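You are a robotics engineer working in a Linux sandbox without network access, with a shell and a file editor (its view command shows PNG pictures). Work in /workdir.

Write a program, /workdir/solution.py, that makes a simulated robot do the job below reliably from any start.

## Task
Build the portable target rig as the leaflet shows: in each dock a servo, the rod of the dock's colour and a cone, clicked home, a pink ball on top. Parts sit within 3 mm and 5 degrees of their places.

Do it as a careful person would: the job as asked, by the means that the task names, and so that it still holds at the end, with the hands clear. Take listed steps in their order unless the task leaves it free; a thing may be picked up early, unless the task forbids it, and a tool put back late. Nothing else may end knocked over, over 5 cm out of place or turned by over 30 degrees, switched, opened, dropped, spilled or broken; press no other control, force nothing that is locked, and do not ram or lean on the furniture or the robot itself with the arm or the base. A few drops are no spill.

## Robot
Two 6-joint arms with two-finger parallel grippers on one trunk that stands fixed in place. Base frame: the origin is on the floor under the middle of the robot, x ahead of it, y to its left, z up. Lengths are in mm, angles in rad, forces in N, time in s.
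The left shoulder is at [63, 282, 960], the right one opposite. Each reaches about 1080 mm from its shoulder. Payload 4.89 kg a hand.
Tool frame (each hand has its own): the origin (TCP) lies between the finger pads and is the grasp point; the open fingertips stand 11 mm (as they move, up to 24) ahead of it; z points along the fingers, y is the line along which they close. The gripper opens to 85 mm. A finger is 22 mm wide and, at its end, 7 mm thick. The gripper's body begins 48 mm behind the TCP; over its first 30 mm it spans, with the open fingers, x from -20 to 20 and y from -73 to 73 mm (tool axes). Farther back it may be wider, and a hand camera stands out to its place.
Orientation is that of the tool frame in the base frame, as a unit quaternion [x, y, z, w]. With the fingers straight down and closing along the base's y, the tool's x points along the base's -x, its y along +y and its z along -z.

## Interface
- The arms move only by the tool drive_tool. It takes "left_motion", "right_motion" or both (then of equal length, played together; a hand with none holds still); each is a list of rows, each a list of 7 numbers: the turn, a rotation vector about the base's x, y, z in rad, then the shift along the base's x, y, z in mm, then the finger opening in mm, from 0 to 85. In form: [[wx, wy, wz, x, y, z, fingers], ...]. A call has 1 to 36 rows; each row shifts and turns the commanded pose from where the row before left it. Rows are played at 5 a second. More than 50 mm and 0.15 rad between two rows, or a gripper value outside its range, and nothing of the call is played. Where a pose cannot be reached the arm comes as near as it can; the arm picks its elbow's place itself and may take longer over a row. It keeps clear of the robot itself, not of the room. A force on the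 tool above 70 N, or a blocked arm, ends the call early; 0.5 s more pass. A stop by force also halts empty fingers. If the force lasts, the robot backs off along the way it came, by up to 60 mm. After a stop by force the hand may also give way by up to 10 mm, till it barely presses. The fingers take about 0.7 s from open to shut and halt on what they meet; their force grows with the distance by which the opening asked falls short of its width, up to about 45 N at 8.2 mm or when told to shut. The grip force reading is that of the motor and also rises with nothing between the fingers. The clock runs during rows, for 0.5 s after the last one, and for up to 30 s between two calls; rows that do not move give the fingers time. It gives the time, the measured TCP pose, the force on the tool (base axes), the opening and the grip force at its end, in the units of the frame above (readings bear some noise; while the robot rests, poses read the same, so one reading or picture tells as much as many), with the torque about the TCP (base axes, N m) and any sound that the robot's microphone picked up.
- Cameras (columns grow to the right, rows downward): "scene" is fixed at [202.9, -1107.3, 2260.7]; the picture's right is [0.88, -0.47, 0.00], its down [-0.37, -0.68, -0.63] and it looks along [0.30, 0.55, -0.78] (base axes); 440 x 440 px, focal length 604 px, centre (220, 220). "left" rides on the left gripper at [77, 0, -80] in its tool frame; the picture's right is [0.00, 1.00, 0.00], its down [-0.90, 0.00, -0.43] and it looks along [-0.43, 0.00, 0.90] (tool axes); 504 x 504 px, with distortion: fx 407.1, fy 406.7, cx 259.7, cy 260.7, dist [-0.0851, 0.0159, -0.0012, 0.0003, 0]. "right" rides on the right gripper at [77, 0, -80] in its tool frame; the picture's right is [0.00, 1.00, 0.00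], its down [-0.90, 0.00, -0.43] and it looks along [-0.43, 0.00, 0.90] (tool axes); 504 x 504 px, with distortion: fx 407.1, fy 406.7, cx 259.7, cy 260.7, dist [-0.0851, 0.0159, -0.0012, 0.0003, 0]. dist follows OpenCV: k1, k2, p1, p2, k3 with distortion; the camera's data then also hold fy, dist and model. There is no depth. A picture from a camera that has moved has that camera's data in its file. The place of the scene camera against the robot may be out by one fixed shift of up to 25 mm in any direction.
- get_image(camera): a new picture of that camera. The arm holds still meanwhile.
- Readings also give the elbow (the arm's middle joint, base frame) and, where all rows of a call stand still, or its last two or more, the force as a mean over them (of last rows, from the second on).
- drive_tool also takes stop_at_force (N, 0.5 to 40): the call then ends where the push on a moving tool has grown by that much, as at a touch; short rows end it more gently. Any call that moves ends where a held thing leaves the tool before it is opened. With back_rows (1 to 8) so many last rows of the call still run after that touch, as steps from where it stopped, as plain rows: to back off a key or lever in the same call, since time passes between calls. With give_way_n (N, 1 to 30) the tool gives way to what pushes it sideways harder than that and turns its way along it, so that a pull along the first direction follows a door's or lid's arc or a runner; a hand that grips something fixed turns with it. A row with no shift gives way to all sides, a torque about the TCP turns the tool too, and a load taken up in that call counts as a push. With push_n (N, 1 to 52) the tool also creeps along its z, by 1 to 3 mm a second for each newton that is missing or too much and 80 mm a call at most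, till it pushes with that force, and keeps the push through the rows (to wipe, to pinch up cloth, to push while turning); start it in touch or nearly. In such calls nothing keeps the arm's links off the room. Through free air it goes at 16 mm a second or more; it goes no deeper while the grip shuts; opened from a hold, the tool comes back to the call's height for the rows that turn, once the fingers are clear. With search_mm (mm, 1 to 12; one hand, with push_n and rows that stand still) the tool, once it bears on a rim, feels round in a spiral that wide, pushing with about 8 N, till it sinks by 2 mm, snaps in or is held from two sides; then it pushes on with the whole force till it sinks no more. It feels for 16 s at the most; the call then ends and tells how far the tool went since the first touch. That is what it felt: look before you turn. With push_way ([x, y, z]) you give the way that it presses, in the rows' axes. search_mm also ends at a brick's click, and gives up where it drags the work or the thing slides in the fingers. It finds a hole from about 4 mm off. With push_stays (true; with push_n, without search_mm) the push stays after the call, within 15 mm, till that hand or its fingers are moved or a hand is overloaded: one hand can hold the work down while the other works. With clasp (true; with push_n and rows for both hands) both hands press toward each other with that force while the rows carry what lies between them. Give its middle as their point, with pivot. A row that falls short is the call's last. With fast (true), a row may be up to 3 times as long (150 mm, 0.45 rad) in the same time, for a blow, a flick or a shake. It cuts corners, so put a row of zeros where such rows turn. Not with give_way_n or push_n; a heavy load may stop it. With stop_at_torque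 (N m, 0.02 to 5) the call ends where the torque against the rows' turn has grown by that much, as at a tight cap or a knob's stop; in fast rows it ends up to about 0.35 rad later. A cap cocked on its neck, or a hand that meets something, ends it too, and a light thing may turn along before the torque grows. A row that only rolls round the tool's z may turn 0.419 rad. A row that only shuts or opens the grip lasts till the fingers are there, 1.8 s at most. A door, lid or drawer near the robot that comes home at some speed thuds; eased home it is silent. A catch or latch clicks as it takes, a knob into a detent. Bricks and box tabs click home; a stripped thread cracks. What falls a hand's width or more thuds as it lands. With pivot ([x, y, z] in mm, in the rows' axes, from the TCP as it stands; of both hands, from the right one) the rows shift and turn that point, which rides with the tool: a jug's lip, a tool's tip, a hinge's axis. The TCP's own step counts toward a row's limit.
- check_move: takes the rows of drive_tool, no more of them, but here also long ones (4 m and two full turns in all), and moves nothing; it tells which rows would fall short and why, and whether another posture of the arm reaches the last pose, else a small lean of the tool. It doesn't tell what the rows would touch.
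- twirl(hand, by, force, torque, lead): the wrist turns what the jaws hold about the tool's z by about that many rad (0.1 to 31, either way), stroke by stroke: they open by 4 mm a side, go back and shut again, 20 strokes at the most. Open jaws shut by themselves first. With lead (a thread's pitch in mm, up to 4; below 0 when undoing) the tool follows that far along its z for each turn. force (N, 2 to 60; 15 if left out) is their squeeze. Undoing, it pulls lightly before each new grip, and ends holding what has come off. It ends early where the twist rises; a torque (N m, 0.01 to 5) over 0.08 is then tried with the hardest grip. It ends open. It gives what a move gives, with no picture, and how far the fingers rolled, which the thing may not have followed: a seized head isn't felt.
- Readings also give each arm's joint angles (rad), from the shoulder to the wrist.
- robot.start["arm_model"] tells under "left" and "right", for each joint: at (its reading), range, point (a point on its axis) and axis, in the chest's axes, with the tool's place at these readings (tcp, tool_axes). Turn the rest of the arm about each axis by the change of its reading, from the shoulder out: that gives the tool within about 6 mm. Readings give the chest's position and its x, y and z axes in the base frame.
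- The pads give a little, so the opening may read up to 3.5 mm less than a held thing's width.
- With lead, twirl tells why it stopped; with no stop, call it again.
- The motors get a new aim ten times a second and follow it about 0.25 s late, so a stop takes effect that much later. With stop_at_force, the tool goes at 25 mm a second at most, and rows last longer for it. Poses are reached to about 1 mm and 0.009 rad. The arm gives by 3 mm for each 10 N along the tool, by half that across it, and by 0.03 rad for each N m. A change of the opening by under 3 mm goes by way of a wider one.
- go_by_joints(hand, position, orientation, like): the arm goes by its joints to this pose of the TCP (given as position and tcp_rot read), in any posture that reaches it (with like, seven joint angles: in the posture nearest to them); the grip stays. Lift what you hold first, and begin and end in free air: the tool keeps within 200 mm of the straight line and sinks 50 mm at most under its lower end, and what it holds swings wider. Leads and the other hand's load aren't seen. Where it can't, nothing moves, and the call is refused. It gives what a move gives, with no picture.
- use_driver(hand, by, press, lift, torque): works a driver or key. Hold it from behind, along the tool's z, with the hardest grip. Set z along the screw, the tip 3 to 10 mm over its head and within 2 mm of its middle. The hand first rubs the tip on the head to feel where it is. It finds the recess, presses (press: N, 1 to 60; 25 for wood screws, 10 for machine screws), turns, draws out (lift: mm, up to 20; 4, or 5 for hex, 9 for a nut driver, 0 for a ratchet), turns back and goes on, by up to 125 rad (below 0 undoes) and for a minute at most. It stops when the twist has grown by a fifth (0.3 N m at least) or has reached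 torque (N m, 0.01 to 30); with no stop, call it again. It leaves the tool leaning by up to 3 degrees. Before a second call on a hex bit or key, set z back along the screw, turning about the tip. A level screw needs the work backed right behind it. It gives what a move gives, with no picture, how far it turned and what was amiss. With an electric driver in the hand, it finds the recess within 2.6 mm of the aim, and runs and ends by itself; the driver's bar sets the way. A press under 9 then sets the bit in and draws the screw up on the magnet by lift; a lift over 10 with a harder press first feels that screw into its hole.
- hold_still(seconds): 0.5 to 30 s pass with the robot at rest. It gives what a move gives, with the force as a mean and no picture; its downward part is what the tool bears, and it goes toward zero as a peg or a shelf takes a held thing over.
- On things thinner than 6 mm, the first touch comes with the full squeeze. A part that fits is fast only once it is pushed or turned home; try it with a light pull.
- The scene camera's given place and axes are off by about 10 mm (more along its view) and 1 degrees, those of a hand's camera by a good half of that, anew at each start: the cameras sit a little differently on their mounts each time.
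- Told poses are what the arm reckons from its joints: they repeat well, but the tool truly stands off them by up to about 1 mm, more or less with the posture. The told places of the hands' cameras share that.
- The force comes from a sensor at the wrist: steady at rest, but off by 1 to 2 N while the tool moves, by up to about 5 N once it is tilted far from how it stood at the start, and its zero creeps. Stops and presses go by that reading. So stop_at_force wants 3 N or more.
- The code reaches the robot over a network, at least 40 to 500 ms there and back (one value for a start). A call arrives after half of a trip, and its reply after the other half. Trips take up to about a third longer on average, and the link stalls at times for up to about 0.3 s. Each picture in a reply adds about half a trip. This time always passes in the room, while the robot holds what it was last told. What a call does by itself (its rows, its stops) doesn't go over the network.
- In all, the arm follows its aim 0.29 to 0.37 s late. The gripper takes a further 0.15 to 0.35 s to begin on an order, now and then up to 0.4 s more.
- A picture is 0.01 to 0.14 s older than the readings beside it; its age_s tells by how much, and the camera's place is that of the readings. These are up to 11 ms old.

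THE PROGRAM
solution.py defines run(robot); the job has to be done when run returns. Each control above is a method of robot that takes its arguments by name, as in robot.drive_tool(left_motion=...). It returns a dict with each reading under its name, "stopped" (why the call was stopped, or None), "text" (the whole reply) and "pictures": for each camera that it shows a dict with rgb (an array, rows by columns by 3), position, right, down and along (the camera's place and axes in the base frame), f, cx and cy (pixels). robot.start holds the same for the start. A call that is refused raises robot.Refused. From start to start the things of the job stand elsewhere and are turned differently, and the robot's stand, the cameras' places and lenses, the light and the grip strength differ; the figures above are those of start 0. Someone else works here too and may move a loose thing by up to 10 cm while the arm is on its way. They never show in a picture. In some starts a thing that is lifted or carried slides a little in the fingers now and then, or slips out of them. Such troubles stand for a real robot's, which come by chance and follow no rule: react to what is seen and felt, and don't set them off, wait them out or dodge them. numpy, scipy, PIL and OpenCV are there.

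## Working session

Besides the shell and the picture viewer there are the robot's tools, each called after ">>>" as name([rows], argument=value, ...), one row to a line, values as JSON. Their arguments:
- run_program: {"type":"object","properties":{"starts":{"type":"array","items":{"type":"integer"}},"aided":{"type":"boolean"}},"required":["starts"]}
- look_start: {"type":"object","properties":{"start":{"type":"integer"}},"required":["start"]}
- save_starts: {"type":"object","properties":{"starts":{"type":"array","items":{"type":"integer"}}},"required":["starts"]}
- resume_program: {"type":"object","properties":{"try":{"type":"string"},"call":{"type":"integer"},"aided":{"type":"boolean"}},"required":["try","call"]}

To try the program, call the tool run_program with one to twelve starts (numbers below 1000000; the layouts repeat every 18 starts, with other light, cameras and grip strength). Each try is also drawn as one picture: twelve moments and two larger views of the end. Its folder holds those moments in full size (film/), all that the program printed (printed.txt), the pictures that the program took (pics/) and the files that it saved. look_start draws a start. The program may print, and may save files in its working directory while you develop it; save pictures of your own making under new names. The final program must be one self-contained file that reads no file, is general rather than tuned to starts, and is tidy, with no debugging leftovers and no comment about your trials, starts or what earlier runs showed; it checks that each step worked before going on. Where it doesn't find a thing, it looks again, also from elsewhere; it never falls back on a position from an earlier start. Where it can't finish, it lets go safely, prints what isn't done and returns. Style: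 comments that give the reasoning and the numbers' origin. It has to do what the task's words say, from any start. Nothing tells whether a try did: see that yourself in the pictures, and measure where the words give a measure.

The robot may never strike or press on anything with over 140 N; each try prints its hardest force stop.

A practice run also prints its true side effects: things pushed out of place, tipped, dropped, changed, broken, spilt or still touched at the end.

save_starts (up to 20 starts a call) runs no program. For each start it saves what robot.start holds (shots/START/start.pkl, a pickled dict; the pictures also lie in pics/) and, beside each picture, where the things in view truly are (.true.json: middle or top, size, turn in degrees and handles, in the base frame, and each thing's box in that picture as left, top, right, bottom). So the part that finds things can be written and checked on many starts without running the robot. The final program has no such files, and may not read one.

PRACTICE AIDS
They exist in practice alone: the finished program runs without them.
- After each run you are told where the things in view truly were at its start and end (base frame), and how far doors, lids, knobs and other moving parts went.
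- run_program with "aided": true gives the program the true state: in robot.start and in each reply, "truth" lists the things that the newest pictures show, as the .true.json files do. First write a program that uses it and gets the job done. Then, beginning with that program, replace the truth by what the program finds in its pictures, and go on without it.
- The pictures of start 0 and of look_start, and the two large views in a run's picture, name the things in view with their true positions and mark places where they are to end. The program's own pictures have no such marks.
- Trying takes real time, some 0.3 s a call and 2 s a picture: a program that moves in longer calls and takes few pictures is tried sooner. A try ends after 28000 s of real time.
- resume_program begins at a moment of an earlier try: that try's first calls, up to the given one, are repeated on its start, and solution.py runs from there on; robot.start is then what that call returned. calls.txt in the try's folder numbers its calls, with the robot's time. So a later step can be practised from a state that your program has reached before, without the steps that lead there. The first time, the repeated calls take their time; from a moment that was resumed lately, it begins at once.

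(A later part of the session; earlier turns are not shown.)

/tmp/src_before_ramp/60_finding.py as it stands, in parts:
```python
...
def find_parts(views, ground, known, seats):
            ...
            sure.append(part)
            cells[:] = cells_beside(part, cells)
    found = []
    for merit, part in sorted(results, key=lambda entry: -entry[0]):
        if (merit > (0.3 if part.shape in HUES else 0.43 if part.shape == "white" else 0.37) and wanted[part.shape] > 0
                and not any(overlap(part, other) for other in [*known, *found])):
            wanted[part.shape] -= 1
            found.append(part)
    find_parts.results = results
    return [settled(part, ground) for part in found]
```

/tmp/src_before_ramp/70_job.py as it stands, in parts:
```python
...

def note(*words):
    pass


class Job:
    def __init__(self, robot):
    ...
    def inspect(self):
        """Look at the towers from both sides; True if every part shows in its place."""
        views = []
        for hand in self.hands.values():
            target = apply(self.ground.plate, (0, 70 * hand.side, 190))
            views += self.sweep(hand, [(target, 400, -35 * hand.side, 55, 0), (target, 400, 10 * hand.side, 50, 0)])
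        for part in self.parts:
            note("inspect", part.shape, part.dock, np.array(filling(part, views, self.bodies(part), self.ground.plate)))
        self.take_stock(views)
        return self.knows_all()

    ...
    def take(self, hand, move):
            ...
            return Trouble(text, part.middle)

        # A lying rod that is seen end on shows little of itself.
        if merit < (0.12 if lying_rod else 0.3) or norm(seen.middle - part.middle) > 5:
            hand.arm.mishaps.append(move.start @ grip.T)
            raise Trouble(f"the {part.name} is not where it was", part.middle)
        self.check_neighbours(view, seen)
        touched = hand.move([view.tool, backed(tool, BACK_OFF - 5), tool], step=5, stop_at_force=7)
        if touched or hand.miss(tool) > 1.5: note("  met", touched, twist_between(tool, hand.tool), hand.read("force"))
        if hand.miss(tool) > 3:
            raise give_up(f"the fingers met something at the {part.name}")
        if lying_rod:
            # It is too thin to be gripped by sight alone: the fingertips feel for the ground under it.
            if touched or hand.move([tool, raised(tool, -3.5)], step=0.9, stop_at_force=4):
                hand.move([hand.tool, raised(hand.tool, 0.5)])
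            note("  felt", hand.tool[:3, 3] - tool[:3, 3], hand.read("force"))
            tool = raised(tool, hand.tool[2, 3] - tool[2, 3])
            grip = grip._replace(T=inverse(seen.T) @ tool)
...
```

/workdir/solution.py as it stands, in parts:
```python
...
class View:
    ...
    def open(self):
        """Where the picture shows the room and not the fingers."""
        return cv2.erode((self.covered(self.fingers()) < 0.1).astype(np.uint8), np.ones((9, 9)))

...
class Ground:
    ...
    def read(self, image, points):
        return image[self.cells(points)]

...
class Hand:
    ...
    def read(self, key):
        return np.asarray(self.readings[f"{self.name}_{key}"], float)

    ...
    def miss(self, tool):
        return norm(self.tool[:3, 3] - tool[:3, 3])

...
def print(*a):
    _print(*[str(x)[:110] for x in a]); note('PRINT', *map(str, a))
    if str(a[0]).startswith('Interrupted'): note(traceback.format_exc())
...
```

View /tmp/a.png

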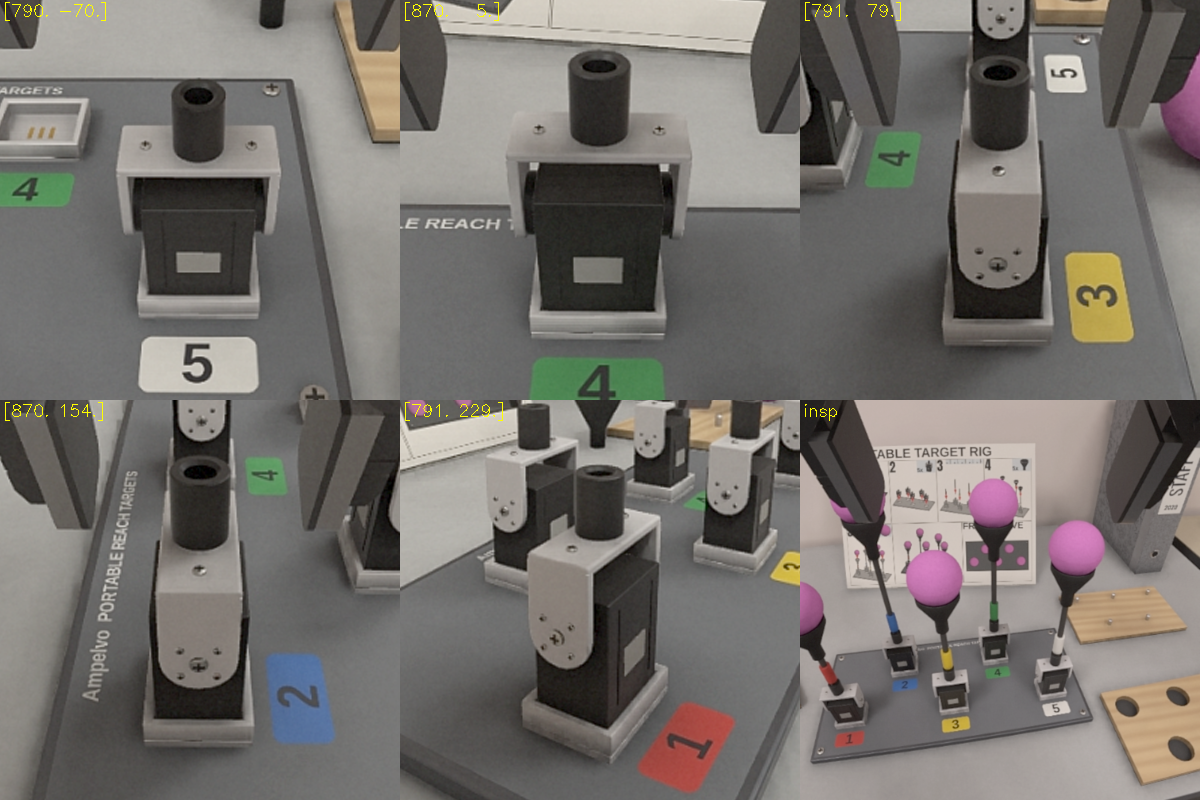

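```bash
cd /workdir; cat build.py; cat src/10_geometry.py; sed -n 110,205p src/20_models.py
```

```text
import glob,sys
def source(files=None): return ''.join(open(f).read() for f in files or sorted(glob.glob('/workdir/src/*.py')))
if __name__=='__main__':
    s=source()+''.join('\n\n'+open(f).read() for f in sys.argv[1:])
    compile(s,'solution.py','exec'); open('/workdir/solution.py','w').write(s); print(len(s.splitlines()),'lines')
import itertools
from collections import namedtuple
from functools import cache, cached_property

import cv2
import numpy as np
from scipy.sparse.csgraph import dijkstra
from scipy.spatial import ConvexHull
from scipy.spatial.transform import Rotation

# ---------------------------------------------------------------------------
# Poses: 4 x 4 matrices, lengths in mm
# ---------------------------------------------------------------------------
EX, EY, EZ = np.eye(3)
rad, norm = np.radians, np.linalg.norm


def unit(v):
    return v / np.maximum(norm(v, axis=-1, keepdims=True), 1e-12)


def turn(rotvec):
    return Rotation.from_rotvec(rotvec).as_matrix()


def rotvec(R):
    return Rotation.from_matrix(R).as_rotvec()


def pose(p=(0, 0, 0), R=None):
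    T = np.eye(4)
    T[:3, 3] = p
    if R is not None:
        T[:3, :3] = R
    return T


def upright(p, yaw=0.0):
    return pose(p, turn(yaw * EZ))


def inverse(T):
    return pose(-T[:3, :3].T @ T[:3, 3], T[:3, :3].T)


def apply(T, points):
    return np.asarray(points, float) @ T[:3, :3].T + T[:3, 3]


def shifted(T, by):
    return pose(T[:3, 3] + by, T[:3, :3])


def twisted(T, twist):
    """T turned by twist[:3] about its own origin and shifted by twist[3:], both in its own axes."""
    return T @ pose(twist[3:], turn(twist[:3]))


def twist_between(A, B):
    D = inverse(A) @ B
    return np.r_[rotvec(D[:3, :3]), D[:3, 3]]


def angle_between(a, b):
    return np.arctan2(norm(np.cross(a, b)), a @ b)


def swing(a, b):
    """The shortest turn that takes direction a to direction b."""
    return turn(unit(np.cross(a, b)) * angle_between(a, b))


def heading(v):
    return np.arctan2(v[1], v[0])


def wrap(angle):
    return (angle + np.pi) % (2 * np.pi) - np.pi


# ---------------------------------------------------------------------------
# Shapes: every thing is a list of convex solids, each with a look
# ---------------------------------------------------------------------------
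# Colours as the hand cameras show them, as multiples of the grey table top.
LOOKS = {
    "table": (1.0, 1.0, 1.0), "black": (0.17, 0.17, 0.17), "finger": (0.27, 0.27, 0.27),
    "plate": (0.52, 0.53, 0.56), "wall": (0.88, 0.88, 0.88), "white": (1.2, 1.2, 1.2),
    "wood": (1.18, 0.94, 0.64), "pink": (1.25, 0.47, 1.05), "red": (1.1, 0.28, 0.26),
    "blue": (0.24, 0.5, 1.05), "yellow": (1.35, 1.15, 0.22), "green": (0.26, 0.75, 0.32),
    "bracket": (1.1, 1.1, 1.12),
}


class Polytope:
    """The convex hull of some points, with its face planes and its edges."""

    def __init__(self, points, look):
        hull = ConvexHull(points)
        self.look, self.corners = look, hull.points[hull.vertices]
        self.middle = (self.corners.min(0) + self.corners.max(0)) / 2
        self.inside = self.corners.mean(0)
        self.radius = norm(self.corners - self.middle, axis=1).max()
        self.planes = hull.equations[np.unique(hull.equations.round(4) + 0.0, axis=0, return_index=True)[1]]
        edges = [(*np.delete(simplex, k), f, g)
                 for f, simplex in enumerate(hull.simplices) for k, g in enumerate(hull.neighbors[f])
                 if f < g and hull.equations[f, :3] @ hull.equations[g, :3] < 0.99999]
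        a, b, f, g = np.array(edges).T
        self.edge_from, self.edge_to = hull.points[a], hull.points[b]
        self.edge_faces = hull.equations[f], hull.equations[g]

    def depth(self, points):
        return -(points @ self.planes[:, :3].T + self.planes[:, 3]).max(1)

    def rim(self, eye):
        """Start and end points of the edges that outline the solid for an eye."""
        facing = [face[:, :3] @ eye + face[:, 3] > 0 for face in self.edge_faces]
        on_rim = facing[0] != facing[1]
        return self.edge_from[on_rim], self.edge_to[on_rim]

    def hit(self, eye, rays):
        """How far each ray goes until it enters the solid (inf where it misses)."""
        outside = self.planes[:, :3] @ eye + self.planes[:, 3]
        rate = rays @ self.planes[:, :3].T
        t = -outside / np.where(np.abs(rate) < 1e-12, 1e-12, rate)
        enter = np.where(rate < 0, t, -np.inf).max(1)
        leave = np.where(rate >= 0, t, np.inf).min(1)
        return np.where((enter < leave) & (enter > 0), enter, np.inf)


class Sphere:
    def __init__(self, radius, look):
        self.look, self.radius = look, radius
        self.middle = self.inside = np.zeros(3)
        self.corners = radius * np.array(list(itertools.product((-1, 1), repeat=3)))

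    def depth(self, points):
        return self.radius - norm(points, axis=1)

    def rim(self, eye):
        d = max(norm(eye), self.radius + 1)
        a = np.linspace(0, 2 * np.pi, 73)
        circle = np.c_[np.cos(a), np.sin(a), 0 * a] @ swing(EZ, unit(eye + 1e-6)).T
        points = eye * (self.radius / d) ** 2 + circle * self.radius * np.sqrt(1 - (self.radius / d) ** 2)
        return points[:-1], points[1:]

    def hit(self, eye, rays):
        along = -rays @ eye
        square = along ** 2 - eye @ eye + self.radius ** 2
        return np.where((square > 0) & (along > 0), along - np.sqrt(np.abs(square)), np.inf)


def box(xs, ys, zs, look):
    return Polytope(list(itertools.product(xs, ys, zs)), look)


def lathe(profile, look, sides=32):
    """A round solid about z from (radius, height) pairs; the polygon has the circle's mean radius."""
    a = (np.arange(sides) + 0.5) * 2 * np.pi / sides
    grow = 3 / (1 + 2 * np.cos(np.pi / sides))
    return Polytope([(r * grow * np.cos(t), r * grow * np.sin(t), z) for r, z in profile for t in a], look)


def both(v):
    return -v, v


Body = namedtuple("Body", "solids T")
def kind_of(shape):
    return "rod" if shape in ROD_LENGTH else shape.split()[-1]


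class Part:
    """shape is 'servo', 'cone', 'ball' or a rod's colour; dock is where it is fitted, if it is."""

    def __init__(self, shape, T, dock=None):
        self.shape, self.T, self.dock = shape, T, dock
        self.kind = kind_of(shape)
        self.name = f"{shape} rod" if self.kind == "rod" else self.kind

    @property
    def body(self):
        return Body(SOLIDS[self.shape], self.T)

    @property
    def middle(self):
        return apply(self.T, middle_of(self.shape))

    @property
    def corners(self):
        return apply(self.T, np.vstack([solid.corners for solid in SOLIDS[self.shape]]))

    @property
    def bounds(self):
        if self.kind == "ball":
            return self.middle - BALL_R, self.middle + BALL_R
        return self.corners.min(0), self.corners.max(0)

    @property
    def lean(self):
        return 0.0 if self.kind == "ball" else angle_between(self.T[:3, 2], EZ)


def gap_between(a, b):
    beads = BEADS[a.shape]
    return (part_distance(b.shape, apply(inverse(b.T) @ a.T, beads[:, :3])) - beads[:, 3]).min()


KINDS = ["servo", "rod", "cone", "ball"]
# How a part lies on level ground: a servo on its face or on its bracket, a cone on its foot and its rim.
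LYING = {"servo": [turn(rad(90) * EX), turn(rad(80) * EY)], "rod": [turn(rad(-90) * EY)],
         "cone": [turn(rad(-71.5) * EY)], "ball": []}


def seated(kind, dock, plate):
    """The part of this kind as it sits in a dock's tower. Each reaches down to the floor of its socket."""
    rod_top = DOCK_FLOOR + SOCKET_FLOOR + ROD_LENGTH[dock]
    height = {"servo": DOCK_FLOOR, "rod": DOCK_FLOOR + SOCKET_FLOOR, "cone": rod_top - CONE_BORE,
              "ball": rod_top - CONE_BORE + BALL_IN_CONE}[kind]
    return Part(dock if kind == "rod" else kind, plate @ upright((*DOCK_AT[dock], height), np.pi / 2), dock)


def middle_of(shape):
    return EZ * {"servo": SERVO_H, "cone": CONE_H, **ROD_LENGTH}.get(shape, 0) / 2


# ---------------------------------------------------------------------------
# The hand
# ---------------------------------------------------------------------------
FULL_GAP = 85.0
FINGERS_DOWN = np.diag([-1.0, 1.0, -1.0])
CAMERA_IN_TOOL = pose((76.7, 0, -79.7), turn(-np.arcsin(0.4307) * EY) @ turn(np.pi / 2 * EZ))


def fingertip(gap):
    """How far the tips stand ahead of the TCP: they swing on 57.5 mm links, from 11 mm (open) to 24 mm (shut)."""
    return np.sqrt(57.5 ** 2 - (gap / 2 - 5.6) ** 2) - 33


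# One finger as the camera sees it, from the inner edge of its tip: pad, pad carrier and linkage.
FINGER = [box(both(11.3), (0, 7), (-38, 0), "finger"), box(both(8), (6, 15), (-40, -4), "finger"),
          Polytope([(x, y, z) for x in both(20) for y, z in ((1, -40), (8, -35), (33, -42), (48, -85), (-3, -85))],
                   "finger")]


def finger_bodies(gap):
    return [(FINGER, upright((0, side * gap / 2, fingertip(gap)), yaw)) for side, yaw in ((1, 0), (-1, np.pi))]


def hand_spheres(gap):
    """The gripper with its camera as spheres in the tool frame."""
    y, tip = gap / 2, fingertip(gap)
    elbow = (0, 58 + 5 * gap / FULL_GAP, -72 - 14 * gap / FULL_GAP)
    finger = np.vstack(
        [beads((x, y + 3.5, tip - 3.5), (x, y + 3.5, tip - 34), 4.2, 8) for x in (-7.5, 0, 7.5)]
        + [[(x, y + v, tip - 0.7, 0.7) for x in both(10) for v in (0.7, 6.3)],
           beads((0, y + 8, tip - 12), (0, y + 9, tip - 36), 8, 9)]
        + [beads((x, y + 9, tip - 46), (x, 14, -82), 9, 12) for x in both(12)]
        + [beads((x, y + 22, tip - 50), np.add(elbow, (x, 0, 0)), 11, 12) for x in both(6)])
    trunk = np.vstack([beads((x, -16, -60), (x, 16, -60), 12, 11) for x in (-9, 0, 9)]
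                      + [beads((0, -42, -88), (0, 42, -88), 24, 21), beads((0, 0, -118), (0, 0, -150), 43, 32),
                         beads((-36, 0, -88), (-36, 0, -102), 26, 14),
                         beads((38, 0, -120), (70, 0, -104), 9, 10), [(82, 0, -94, 22)]])
    return np.vstack([finger, finger * (1, -1, 1, 1), trunk])
```

```bash
cd /workdir; cat src/30_vision.py src/35_plate.py; sed -n 133,150p src/70_job.py
```

```text
# ---------------------------------------------------------------------------
# Pictures, and fitting shapes to the edges in them
# ---------------------------------------------------------------------------
class Camera:
    """What is learned about a hand camera: how it really sits, its lens's scale and its colour for the table."""

    def __init__(self):
        self.mount, self.zoom, self.grey = np.eye(4), 1.0, np.full(3, 128.0)


def chroma(colour):
    """Colour without brightness, so that shade does not change it."""
    level = np.log(np.asarray(colour) + 0.04)
    return level - level.mean(-1, keepdims=True)


HUES = ["table", "wood", "pink", "red", "blue", "yellow", "green"]
SIGNS = ["black", "white"] + HUES[2:]


class View:
    """One picture of a hand camera."""

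    def __init__(self, picture, camera, gap):
        self.camera, self.gap = camera, gap
        self.rgb = np.asarray(picture["rgb"], np.uint8)
        # Lens blur mixes light, not picture values: edges lie true only with the gamma of 2.2 undone.
        self.light = cv2.GaussianBlur((self.rgb / np.float32(255)) ** 2.2, (0, 0), 0.7)
        self.size = self.rgb.shape[1::-1]
        self.told_focal = np.array([picture["f"], picture["fy"]], float)
        self.centre = np.array([picture["cx"], picture["cy"]], float)
        self.dist = np.array(picture["dist"], float)
        axes = np.array([picture[k] for k in ("right", "down", "along")], float).T
        self.told = pose(picture["position"], Rotation.from_matrix(axes).as_matrix())
        self.nudge, self.known_signs = np.eye(4), None

    @property
    def T(self):
        return self.told @ self.nudge @ self.camera.mount

    @property
    def focal(self):
        return self.told_focal * self.camera.zoom

    @property
    def tool(self):
        return self.told @ self.nudge @ inverse(CAMERA_IN_TOOL)

    @property
    def colour(self):
        """The picture in multiples of the table's colour."""
        return cv2.GaussianBlur(self.rgb.astype(np.float32), (0, 0), 0.8) / self.camera.grey.astype(np.float32)

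    @cached_property
    def hue(self):
        """For each pixel the index of the nearest of HUES; dark pixels have none and count as grey."""
        known = chroma([LOOKS[name] for name in HUES]).astype(np.float32)
        nearest = ((known ** 2).sum(1) - 2 * chroma(self.colour) @ known.T).argmin(2)
        return np.where(self.colour.max(2) > 0.3, nearest, 0).astype(np.uint8)

    def mask(self, name):
        return (self.hue == HUES.index(name)).astype(np.uint8)

    def blobs(self, name, least):
        """Centres (px) of the patches of a colour that have at least so many pixels."""
        _, _, stats, centres = cv2.connectedComponentsWithStats(self.mask(name))
        return centres[1:][stats[1:, cv2.CC_STAT_AREA] >= least]

    def fingers(self):
        return [Body(solids, self.tool @ T) for solids, T in finger_bodies(self.gap)]

    def covered(self, bodies):
        """A coarse mask of the pixels that show these bodies."""
        uv = np.mgrid[0:self.size[1]:4, 0:self.size[0]:4][::-1].transpose(1, 2, 0) + 1.5
        hit = cast(self.T[:3, 3], self.rays(uv), bodies)[2].reshape(uv.shape[:2]) >= 0
        return cv2.resize(hit.astype(np.float32), self.size)

    @cached_property
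    def open(self):
        """Where the picture shows the room and not the fingers."""
        return cv2.erode((self.covered(self.fingers()) < 0.1).astype(np.uint8), np.ones((9, 9)))

    def shows(self, point):
        uv = self.project(point)
        return bool(self.within(uv, 10) and self.open[int(uv[1]), int(uv[0])])

    def signs(self, plate):
        """How much each pixel looks like each of SIGNS.

        A black face that is lit head-on is 0.4 times as bright as the table, and 0.75 times as bright as the plate."""
        if self.known_signs is None:
            level, on_plate = self.colour.mean(2), self.covered([Body(PLATE[:1], plate)]) > 0.5
            plate_level = np.clip(np.percentile(np.r_[level[on_plate & (self.open > 0)], 0.46], 55), 0.36, 0.52)
            black = np.where(on_plate, (0.92 - level / plate_level) / 0.25, (0.64 - level) / 0.22)
            black = np.clip(black, 0, 1) * (self.hue < 2)
            white = np.clip((level - 0.5) / 0.2, 0, 1) * (self.hue < 2)
            self.known_signs = np.dstack([black, white] + [self.mask(name) for name in HUES[2:]]).astype(np.float16)
        return self.known_signs

    def pixels(self, q):
        """Pixels of points given in the camera's frame; points far outside the lens's field stay outside."""
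        xy = q[..., :2] / np.maximum(q[..., 2:], 1e-3)
        x, y = xy[..., 0], xy[..., 1]
        r2 = np.minimum(x * x + y * y, 1.5)
        k1, k2, p1, p2, k3 = self.dist
        radial = 1 + r2 * (k1 + r2 * (k2 + r2 * k3))
        xc, yc = np.clip(x, -1, 1), np.clip(y, -1, 1)
        bent = np.stack([x * radial + 2 * p1 * xc * yc + p2 * (r2 + 2 * xc * xc),
                         y * radial + p1 * (r2 + 2 * yc * yc) + 2 * p2 * xc * yc], -1)
        return bent * self.focal + self.centre

    def project(self, points):
        return self.pixels(apply(inverse(self.T), points))

    def rays(self, uv):
        """Unit directions in the base frame through pixels."""
        K = np.array([[self.focal[0], 0, self.centre[0]], [0, self.focal[1], self.centre[1]], [0, 0, 1]])
        xy = cv2.undistortPoints(np.asarray(uv, float).reshape(-1, 1, 2), K, self.dist).reshape(-1, 2)
        return unit(np.c_[xy, np.ones(len(xy))]) @ self.T[:3, :3].T

    def on_plane(self, uv, z):
        eye, rays = self.T[:3, 3], self.rays(uv)
        return eye + rays * ((z - eye[2]) / np.minimum(rays[:, 2], -0.05))[:, None]

    def within(self, uv, border=0):
        return ((uv >= border) & (uv <= np.array(self.size) - 1 - border)).all(-1)

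    def sample(self, image, uv):
        count = uv.size // 2
        grid = np.resize(uv.astype(np.float32), (count // 1000 + 1, min(count + 1, 1000), 2))
        out = cv2.remap(image, grid, None, cv2.INTER_LINEAR, borderMode=cv2.BORDER_REPLICATE)
        return out.reshape((-1,) + image.shape[2:])[:count].reshape(uv.shape[:-1] + image.shape[2:])


def cast(eye, rays, bodies):
    """For each ray the distance to the first solid, that solid's colour and the index of its body."""
    depth, owner = np.full(len(rays), np.inf), np.full(len(rays), -1)
    colour = np.tile(LOOKS["table"], (len(rays), 1))
    for index, body in enumerate(bodies):
        own_eye, own_rays = (eye - body.T[:3, 3]) @ body.T[:3, :3], rays @ body.T[:3, :3]
        for solid in body.solids:
            to = solid.middle - own_eye
            near = np.flatnonzero(to @ to - np.maximum(own_rays @ to, 0) ** 2 < solid.radius ** 2)
            if len(near):
                t = solid.hit(own_eye, own_rays[near])
                first = t < depth[near]
                depth[near[first]], owner[near[first]] = t[first], index
                colour[near[first]] = LOOKS[solid.look]
    return depth, colour, owner


Outline = namedtuple("Outline", "points normals weights contrast expected")


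def outline(view, body, others, spacing=3.0):
    """Points of a body (own frame) where the picture should show an edge, with the colour step there."""
    to_camera = inverse(view.T) @ body.T
    eye = inverse(to_camera)[:3, 3]
    parts = []
    for solid in body.solids:
        a, b = solid.rim(eye)
        ahead = np.minimum(apply(to_camera, a)[:, 2], apply(to_camera, b)[:, 2]) > 20
        a, b = a[ahead], b[ahead]
        length = norm(view.pixels(apply(to_camera, b)) - view.pixels(apply(to_camera, a)), axis=1)
        count = np.clip(np.ceil(length / spacing), 1, 60).astype(int)
        edge = np.repeat(np.arange(len(a)), count)
        share = (np.arange(len(edge)) - np.repeat(np.cumsum(count) - count, count) + 0.5) / count[edge]
        points = a[edge] + (b - a)[edge] * share[:, None]
        parts.append((points, unit(b - a)[edge], np.minimum(length / count / spacing, 2)[edge],
                      np.tile(solid.inside, (len(edge), 1)), np.tile(LOOKS[solid.look], (len(edge), 1))))
    points, tangent, weights, inside, colour = (np.concatenate(c) for c in zip(*parts))
    uv = view.pixels(apply(to_camera, points))
    along = unit(view.pixels(apply(to_camera, points + 0.1 * tangent)) - uv)
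    normals = along[:, ::-1] * (1, -1)
    inward = view.pixels(apply(to_camera, points + 0.01 * (inside - points))) - uv
    normals *= -np.sign((normals * inward).sum(1))[:, None]
    seen = np.flatnonzero(view.within(uv, 4) & (weights > 0.05))
    if not len(seen):
        return Outline(points[:0], normals[:0], weights[:0], colour[:0], weights[:0])
    # Two rays on each side of an edge tell whether it is hidden and what lies behind it.
    probes = uv[seen] + np.array([-2.0, -0.4, 0.4, 2.5])[:, None, None] * normals[seen]
    depth, shown, owner = cast(view.T[:3, 3], view.rays(probes), [body] + list(others))
    depth, shown, owner = depth.reshape(4, -1), shown.reshape(4, -1, 3), owner.reshape(4, -1)
    distance = norm(points[seen] - eye, axis=1)
    contrast = colour[seen] - shown[2]
    good = ((owner[:2] == 0).all(0) & (norm(shown[1] - colour[seen], axis=1) < 0.01)
            & ((depth[2:] > distance - 4) | (owner[2:] == 0)).all(0)
            & (norm(contrast, axis=1) > 0.45) & (norm(shown[3] - colour[seen], axis=1) > 0.3))
    seen = seen[good]
    expected = norm(np.log((colour[seen] + 0.1) / (shown[2, good] + 0.1)), axis=1)
    return Outline(points[seen], normals[seen], weights[seen], unit(contrast[good]), expected)


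def find_edges(view, uv, normals, contrast, reach):
    """Along each normal: the offset (px) of the best edge with the expected colour step, and its strength."""
    steps = np.arange(-reach - 2, reach + 2.01, 0.5)
    profile = view.sample(view.light, uv[:, None] + steps[:, None] * normals[:, None])
    # Ratios choose the edge, so that black on the dark plate counts as much as the plate on the table.
    ratio = (np.log(profile ** (1 / 2.2) + 0.05) * contrast[:, None]).sum(2)
    drop = (ratio[:, :-4] - ratio[:, 4:])[:, 2:-2]
    best = (drop * (1 - 0.5 * (steps[4:-4] / reach) ** 2)).argmax(1)
    rows = np.arange(len(uv))
    # Differences place it: their peak lies on the edge, whatever the blur.
    level = (profile * contrast[:, None]).sum(2)
    slope = level[:, :-2] - level[:, 2:]
    window = best[:, None] + np.arange(1, 6)
    peak = window[rows, slope[rows[:, None], window].argmax(1)]
    left, mid, right = (slope[rows, peak + k] for k in (-1, 0, 1))
    fine = np.clip(0.5 * (right - left) / np.maximum(2 * mid - left - right, 1e-6), -1, 1)
    return steps[peak + 1] + 0.5 * fine, drop[rows, best]


def pixel_jacobian(view, T, points, normals):
    """How a twist of a body at T moves its points along the normals in the picture."""
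    to_camera = inverse(view.T) @ T
    uv = view.pixels(apply(to_camera, points))
    by_shift = np.stack([((view.pixels(apply(to_camera, points + 0.01 * e)) - uv) * normals).sum(1)
                         for e in np.eye(3)], 1) / 0.01
    return np.c_[np.cross(points, by_shift), by_shift]


def edge_terms(view, body, line, reach):
    """Edge offsets, their weights, their derivatives by a twist of the body, and the share found in place."""
    uv = view.project(apply(body.T, line.points))
    offset, strength = find_edges(view, uv, line.normals, line.contrast, reach)
    sure = np.clip(strength / (0.05 + 0.06 * line.expected) - 1, 0, 1)
    weights = line.weights * sure / (1 + (offset / (0.15 * reach + 0.1)) ** 2)
    hits = line.weights @ (sure * (np.abs(offset) < 1.3))
    return offset, weights, pixel_jacobian(view, body.T, line.points, line.normals), hits


def carry(T):
    """The matrix that turns a small twist of a frame into the twist of a frame that lies at T in it."""
    R, (x, y, z) = T[:3, :3], T[:3, 3]
    return np.block([[R.T, np.zeros((3, 3))], [-R.T @ np.array([[0, -z, y], [z, 0, -x], [-y, x, 0]]), R.T]])


# A told camera place is off by about 0.4 mm and 1.5 mrad, differently in each posture.
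POSE_NOISE = np.r_[[0.0015] * 3, [0.4] * 3]
# Along the view a fit is worse than that: there it rests on apparent size, which a tenth of a millimetre upsets.
VIEW_NOISE = POSE_NOISE + 1.4 * np.eye(6)[5]
# Edge samples 3 px apart share their errors, so each counts as if it were 1 px off.
EDGE_NOISE = 1.0
Fit = namedtuple("Fit", "T quality length sigma")


def fit(solids, start, spread, about, views, others=(), reaches=(8, 5, 3, 3, 2)):
    """Fit a body's pose to the edges in some views.

    spread tells how far it may be turned and shifted from start, in the frame that has the pose about."""
    C = carry(inverse(start) @ about)
    T, prior = start, (C.T / np.square(spread)) @ C
    H, found, length = prior, 0.0, 0.0
    for round_, reach in enumerate(reaches):
        if round_ % 2 == 0:
            lines = [outline(v, Body(solids, T), list(others) + v.fingers()) for v in views]
        H, g, found, length = prior.copy(), prior @ twist_between(T, start), 0.0, 0.0
        for view, line in zip(views, lines):
            if len(line.points) < 4:
                continue
            offset, weights, J, hits = edge_terms(view, Body(solids, T), line, reach)
            A, b = (J.T * weights) @ J / EDGE_NOISE ** 2, (J.T * weights) @ offset / EDGE_NOISE ** 2
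            # However many edges a view has, it cannot place the body better than its own pose is known.
            C = carry(inverse(view.T) @ T) * VIEW_NOISE
            damp = np.linalg.inv(np.eye(6) + A @ C @ C.T)
            H, g = H + damp @ A, g + damp @ b
            found, length = found + hits, length + line.weights.sum()
        T = twisted(T, np.linalg.solve(H, g))
    # The 10 keep a body that is all but hidden from getting a good mark for a few lucky edges.
    return Fit(T, found / (length + 10), length, np.sqrt(np.abs(np.diag(np.linalg.inv(H)))))


# ---------------------------------------------------------------------------
# The plate: finding it, and calibrating the cameras on it
# ---------------------------------------------------------------------------
LABELS = {colour: np.array([x - LABEL_BEFORE_DOCK, y, PLATE_H]) for colour, (x, y) in DOCK_AT.items() if colour in HUES}


def table_colour(views):
    """Of the nearly grey things in the work area, plate and parts are darker than the table, and few are paler."""
    area = np.mgrid[620:1050:6, -550:550:6, TABLE_Z:TABLE_Z + 1].reshape(3, -1).T
    colours = []
    for view in views:
        uv = view.project(area)
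        colours.append(view.sample(view.rgb, uv[view.within(uv, 30)]))
    colours = np.vstack(colours)
    colours = colours[norm(chroma(colours), axis=1) < 0.27]
    low, high = np.percentile(colours[:, 1], (50, 80))
    return np.median(colours[(colours[:, 1] >= low) & (colours[:, 1] <= high)], axis=0)


def find_plate(views):
    """The plate's rough pose from its coloured labels, or None: any two propose one, and most sightings win."""
    seen = {colour: np.vstack([np.zeros((0, 3))] + [view.on_plane(uv, TABLE_Z + PLATE_H) for view in views
                                                    for uv in view.blobs(colour, 40)]) for colour in LABELS}
    best, best_score = None, 2.5
    for a, b in itertools.combinations(LABELS, 2):
        for p, q in itertools.product(seen[a], seen[b]):
            if abs(norm(q - p) - norm(LABELS[b] - LABELS[a])) < 12:
                R = turn((heading(q - p) - heading(LABELS[b] - LABELS[a])) * EZ)
                T = pose((p + q) / 2 - R @ (LABELS[a] + LABELS[b]) / 2, R)
                nearness = [np.exp(-(norm(seen[c] - apply(T, LABELS[c]), axis=1) / 8) ** 2) for c in LABELS]
                score = sum(n.max(initial=0) + 0.05 * n.sum() for n in nearness)
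                if score > best_score:
                    best, best_score = T, score
    return best


def label_terms(view, plate, reach):
    """Like edge_terms, for the centres of the labels: these tell a pose that is still far off."""
    points, offsets = [], []
    for colour, at in LABELS.items():
        uv = view.project(apply(plate, at))
        away = view.blobs(colour, 40) - uv
        if len(away) and view.within(uv, 10):
            points.append(at)
            offsets.append(away[norm(away, axis=1).argmin()])
    offsets = np.reshape(offsets, (-1, 2))
    weights = np.repeat(0.25 / (1 + (norm(offsets, axis=1) / (0.3 * reach)) ** 4), 2)
    points, normals = np.repeat(np.reshape(points, (-1, 3)), 2, axis=0), np.tile(np.eye(2), (len(offsets), 1))
    return points, normals, offsets.ravel(), weights, pixel_jacobian(view, plate, points, normals)


def calibrate(views, plate):
    """Adjust the cameras' mounts and lenses, each view's pose and the plate together; return the plate's Fit.

    The plate lies flat on the table. Mounts are off by about 6 mm and 0.6 degrees, lenses by under 1 %."""
    cameras = list(dict.fromkeys(view.camera for view in views))
    first_view = 6 + 7 * len(cameras)
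    spread = np.r_[1e-5, 1e-5, 1, 100, 100, 0.01, np.tile([0.01] * 3 + [6] * 3 + [0.01], len(cameras)),
                   np.tile(POSE_NOISE, len(views))]
    for reach in (100, 50, 25, 15, 8, 6, 4, 3, 3, 2, 2):
        state = np.r_[np.zeros(6),
                      np.ravel([np.r_[twist_between(np.eye(4), c.mount), c.zoom - 1] for c in cameras]),
                      np.ravel([twist_between(np.eye(4), view.nudge) for view in views])]
        H, g, found, length = np.diag(spread ** -2.0), -state / spread ** 2, 0.0, 0.0
        for index, view in enumerate(views):
            if reach > 10:
                points, normals, offset, weights, J = label_terms(view, plate, reach)
            else:
                line = outline(view, Body(PLATE, plate), view.fingers(), spacing=5)
                if len(line.points) < 4:
                    continue
                points, normals = line.points, line.normals
                offset, weights, J, hits = edge_terms(view, Body(PLATE, plate), line, reach)
                found, length = found + hits, length + line.weights.sum()
            A = np.zeros((len(offset), len(spread)))
            own, lens = first_view + 6 * index, 6 + 7 * cameras.index(view.camera)
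            A[:, :6] = J
            A[:, lens:lens + 6] = -J @ carry(inverse(view.T) @ plate)
            A[:, lens + 6] = ((view.project(apply(plate, points)) - view.centre) * normals).sum(1)
            A[:, own:own + 6] = -J @ carry(inverse(view.told @ view.nudge) @ plate)
            H, g = H + (A.T * weights) @ A, g + (A.T * weights) @ offset
        step = np.linalg.solve(H, g)
        plate = twisted(plate, step[:6])
        for camera, change in zip(cameras, step[6:first_view].reshape(-1, 7)):
            camera.mount, camera.zoom = twisted(camera.mount, change[:6]), camera.zoom + change[6]
        for view, change in zip(views, step[first_view:].reshape(-1, 6)):
            view.nudge = twisted(view.nudge, change)
    return Fit(plate, found / max(length, 1), length, np.sqrt(np.diag(np.linalg.inv(H)))[:6])

    def take_stock(self, views):
        """Strike off the parts that are not where they were (those clicked home cannot leave); look for all missing."""
        self.parts = [part for part in self.parts if (part.dock and part.kind != "ball")
                      or not is_gone(part, views_of(part.middle, views, 5), self.bodies(part), self.ground.plate)]
        if not self.knows_all():
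            seats = [seat for kind in KINDS for seat in self.planner.ready_seats(kind)]
            for part in find_parts(views, self.ground, self.parts, seats):
                in_cone = [seat for seat in seats if seat.kind == part.kind == "ball" and norm(seat.middle - part.middle) < 6]
                self.parts.append(in_cone[0] if in_cone else part)
                note("found", part.shape, part.middle, np.degrees(part.lean))
        note("stock", len(self.parts))

    def inspect(self):
        """Look at the towers from both sides; True if every part shows in its place."""
        views = []
        for hand in self.hands.values():
            target = apply(self.ground.plate, (0, 70 * hand.side, 190))
```

```bash
cd /workdir; cp -r src /tmp/src_018; cat > build.py <<'E'
import glob,re,sys
def source(files=None): return ''.join(open(f).read() for f in files or sorted(glob.glob('/workdir/src/*.py')))
if __name__=='__main__':
    s=source()
    if len(sys.argv)==1:
        s=s.replace('def note(*words):\n    pass\n\n\n','')
        s=''.join(l for l in s.splitlines(True) if not l.lstrip().startswith('note(') and not l.rstrip().endswith('# DEBUG'))
        assert 'note(' not in s
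        for i,l in enumerate(s.splitlines()):
            if len(l)>120: print('long',i+1,l.strip()[:60])
    s+=''.join('\n\n'+open(f).read() for f in sys.argv[1:])
    compile(s,'solution.py','exec'); open('/workdir/solution.py','w').write(s); print(len(s.splitlines()),'lines')
E
python3 - <<'E'
import re
p='src/70_job.py'; s=open(p).read()
s=s.replace('''hand.read("force"))\n        if hand.miss(tool) > 3:''','''hand.read("force"))  # DEBUG\n        if hand.miss(tool) > 3:''')
s=s.replace('''        for part in self.parts:\n            note("inspect"''','''        for part in self.parts:  # DEBUG\n            note("inspect"''')
open(p,'w').write(s)
p='src/60_finding.py'; s=open(p).read()
s=s.replace("find_parts.results = results\n","find_parts.results = results  # DEBUG\n")
open(p,'w').write(s)
E
python3 build.py; python3 - <<'E'
import ast,collections
t=ast.parse(open('/workdir/solution.py').read())
loads=collections.Counter()
for n in ast.walk(t):
    if isinstance(n,ast.Name) and isinstance(n.ctx,ast.Load): loads[n.id]+=1
    if isinstance(n,ast.Attribute) and isinstance(n.ctx,ast.Load): loads[n.attr]+=1
for n in ast.walk(t):
    if isinstance(n,(ast.FunctionDef,ast.ClassDef)) and not loads[n.name] and not n.name.startswith('__'): print('unused def',n.name)
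    if isinstance(n,ast.Attribute) and isinstance(n.ctx,ast.Store) and not loads[n.attr]: print('unused attr',n.attr)
    if isinstance(n,ast.FunctionDef):
        L={m.id for m in ast.walk(n) if isinstance(m,ast.Name) and isinstance(m.ctx,ast.Load)}
        for m in ast.walk(n):
            if isinstance(m,ast.Name) and isinstance(m.ctx,ast.Store) and m.id not in L and m.id!='_': print('unused local',n.name,m.id)
        for a in n.args.args:
            if a.arg not in L and a.arg!='self': print('unused arg',n.name,a.arg)
for n in t.body:
    if isinstance(n,ast.Assign):
        for m in ast.walk(n):
            if isinstance(m,ast.Name) and isinstance(m.ctx,ast.Store) and not loads[m.id]: print('unused global',m.id)
print({k:loads[k] for k in 'sigma depth inside length expected things'.split()})
E
grep -n "\.depth(\|\.sigma\|wrap(" src/*.py
```

```text
long 237 "cone": [Hull("round", 8, 8, 0, 17.5), Hull("round", 8, CONE
long 239 **{colour: [Hull("round", 4, 4, 0, top), Hull("round", 6.5, 
long 866 """Before the first look: things may stand anywhere up to th
long 871 return np.minimum(z - max(ROD_LENGTH.values()) - 10, np.hypo
long 1090 at = next((k for k in range(len(way) - 1, at + 1, -1) if sel
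long 1136 more = [(36, 26.8, 12, [0], usual + across, 1), (14, 26.8, 1
long 1165 grip = Grip(pose(height * EZ - (fingertip(width) - depth) * 
long 1180 turns = [(pose(R=R @ turn(-rad(tilt) * EY) @ turn(rad(cant) 
long 1404 & ~self.ground.read(self.ground.grown(~self.ground.table, 60
long 1586 """For each of SIGNS the cells over the table in whose direc
long 1591 total = sum(read_pixels(image, view.project(cells), slice(No
long 1635 "white": [(70, "black"), (112, "black")], **{colour: [(41, c
long 1661 found.append((score.max() / len(views), Part(shape, pose(anc
long 1962 in_cone = [seat for seat in seats if seat.kind == part.kind 
long 2045 lost = shape == "ball" and (is_gone(seen, [view], view.finge
2217 lines
unused def wrap
unused def run
unused global RACK_FLOOR
{'sigma': 0, 'depth': 10, 'inside': 2, 'length': 10, 'expected': 2, 'things': 1}
src/10_geometry.py:77:def wrap(angle):
```

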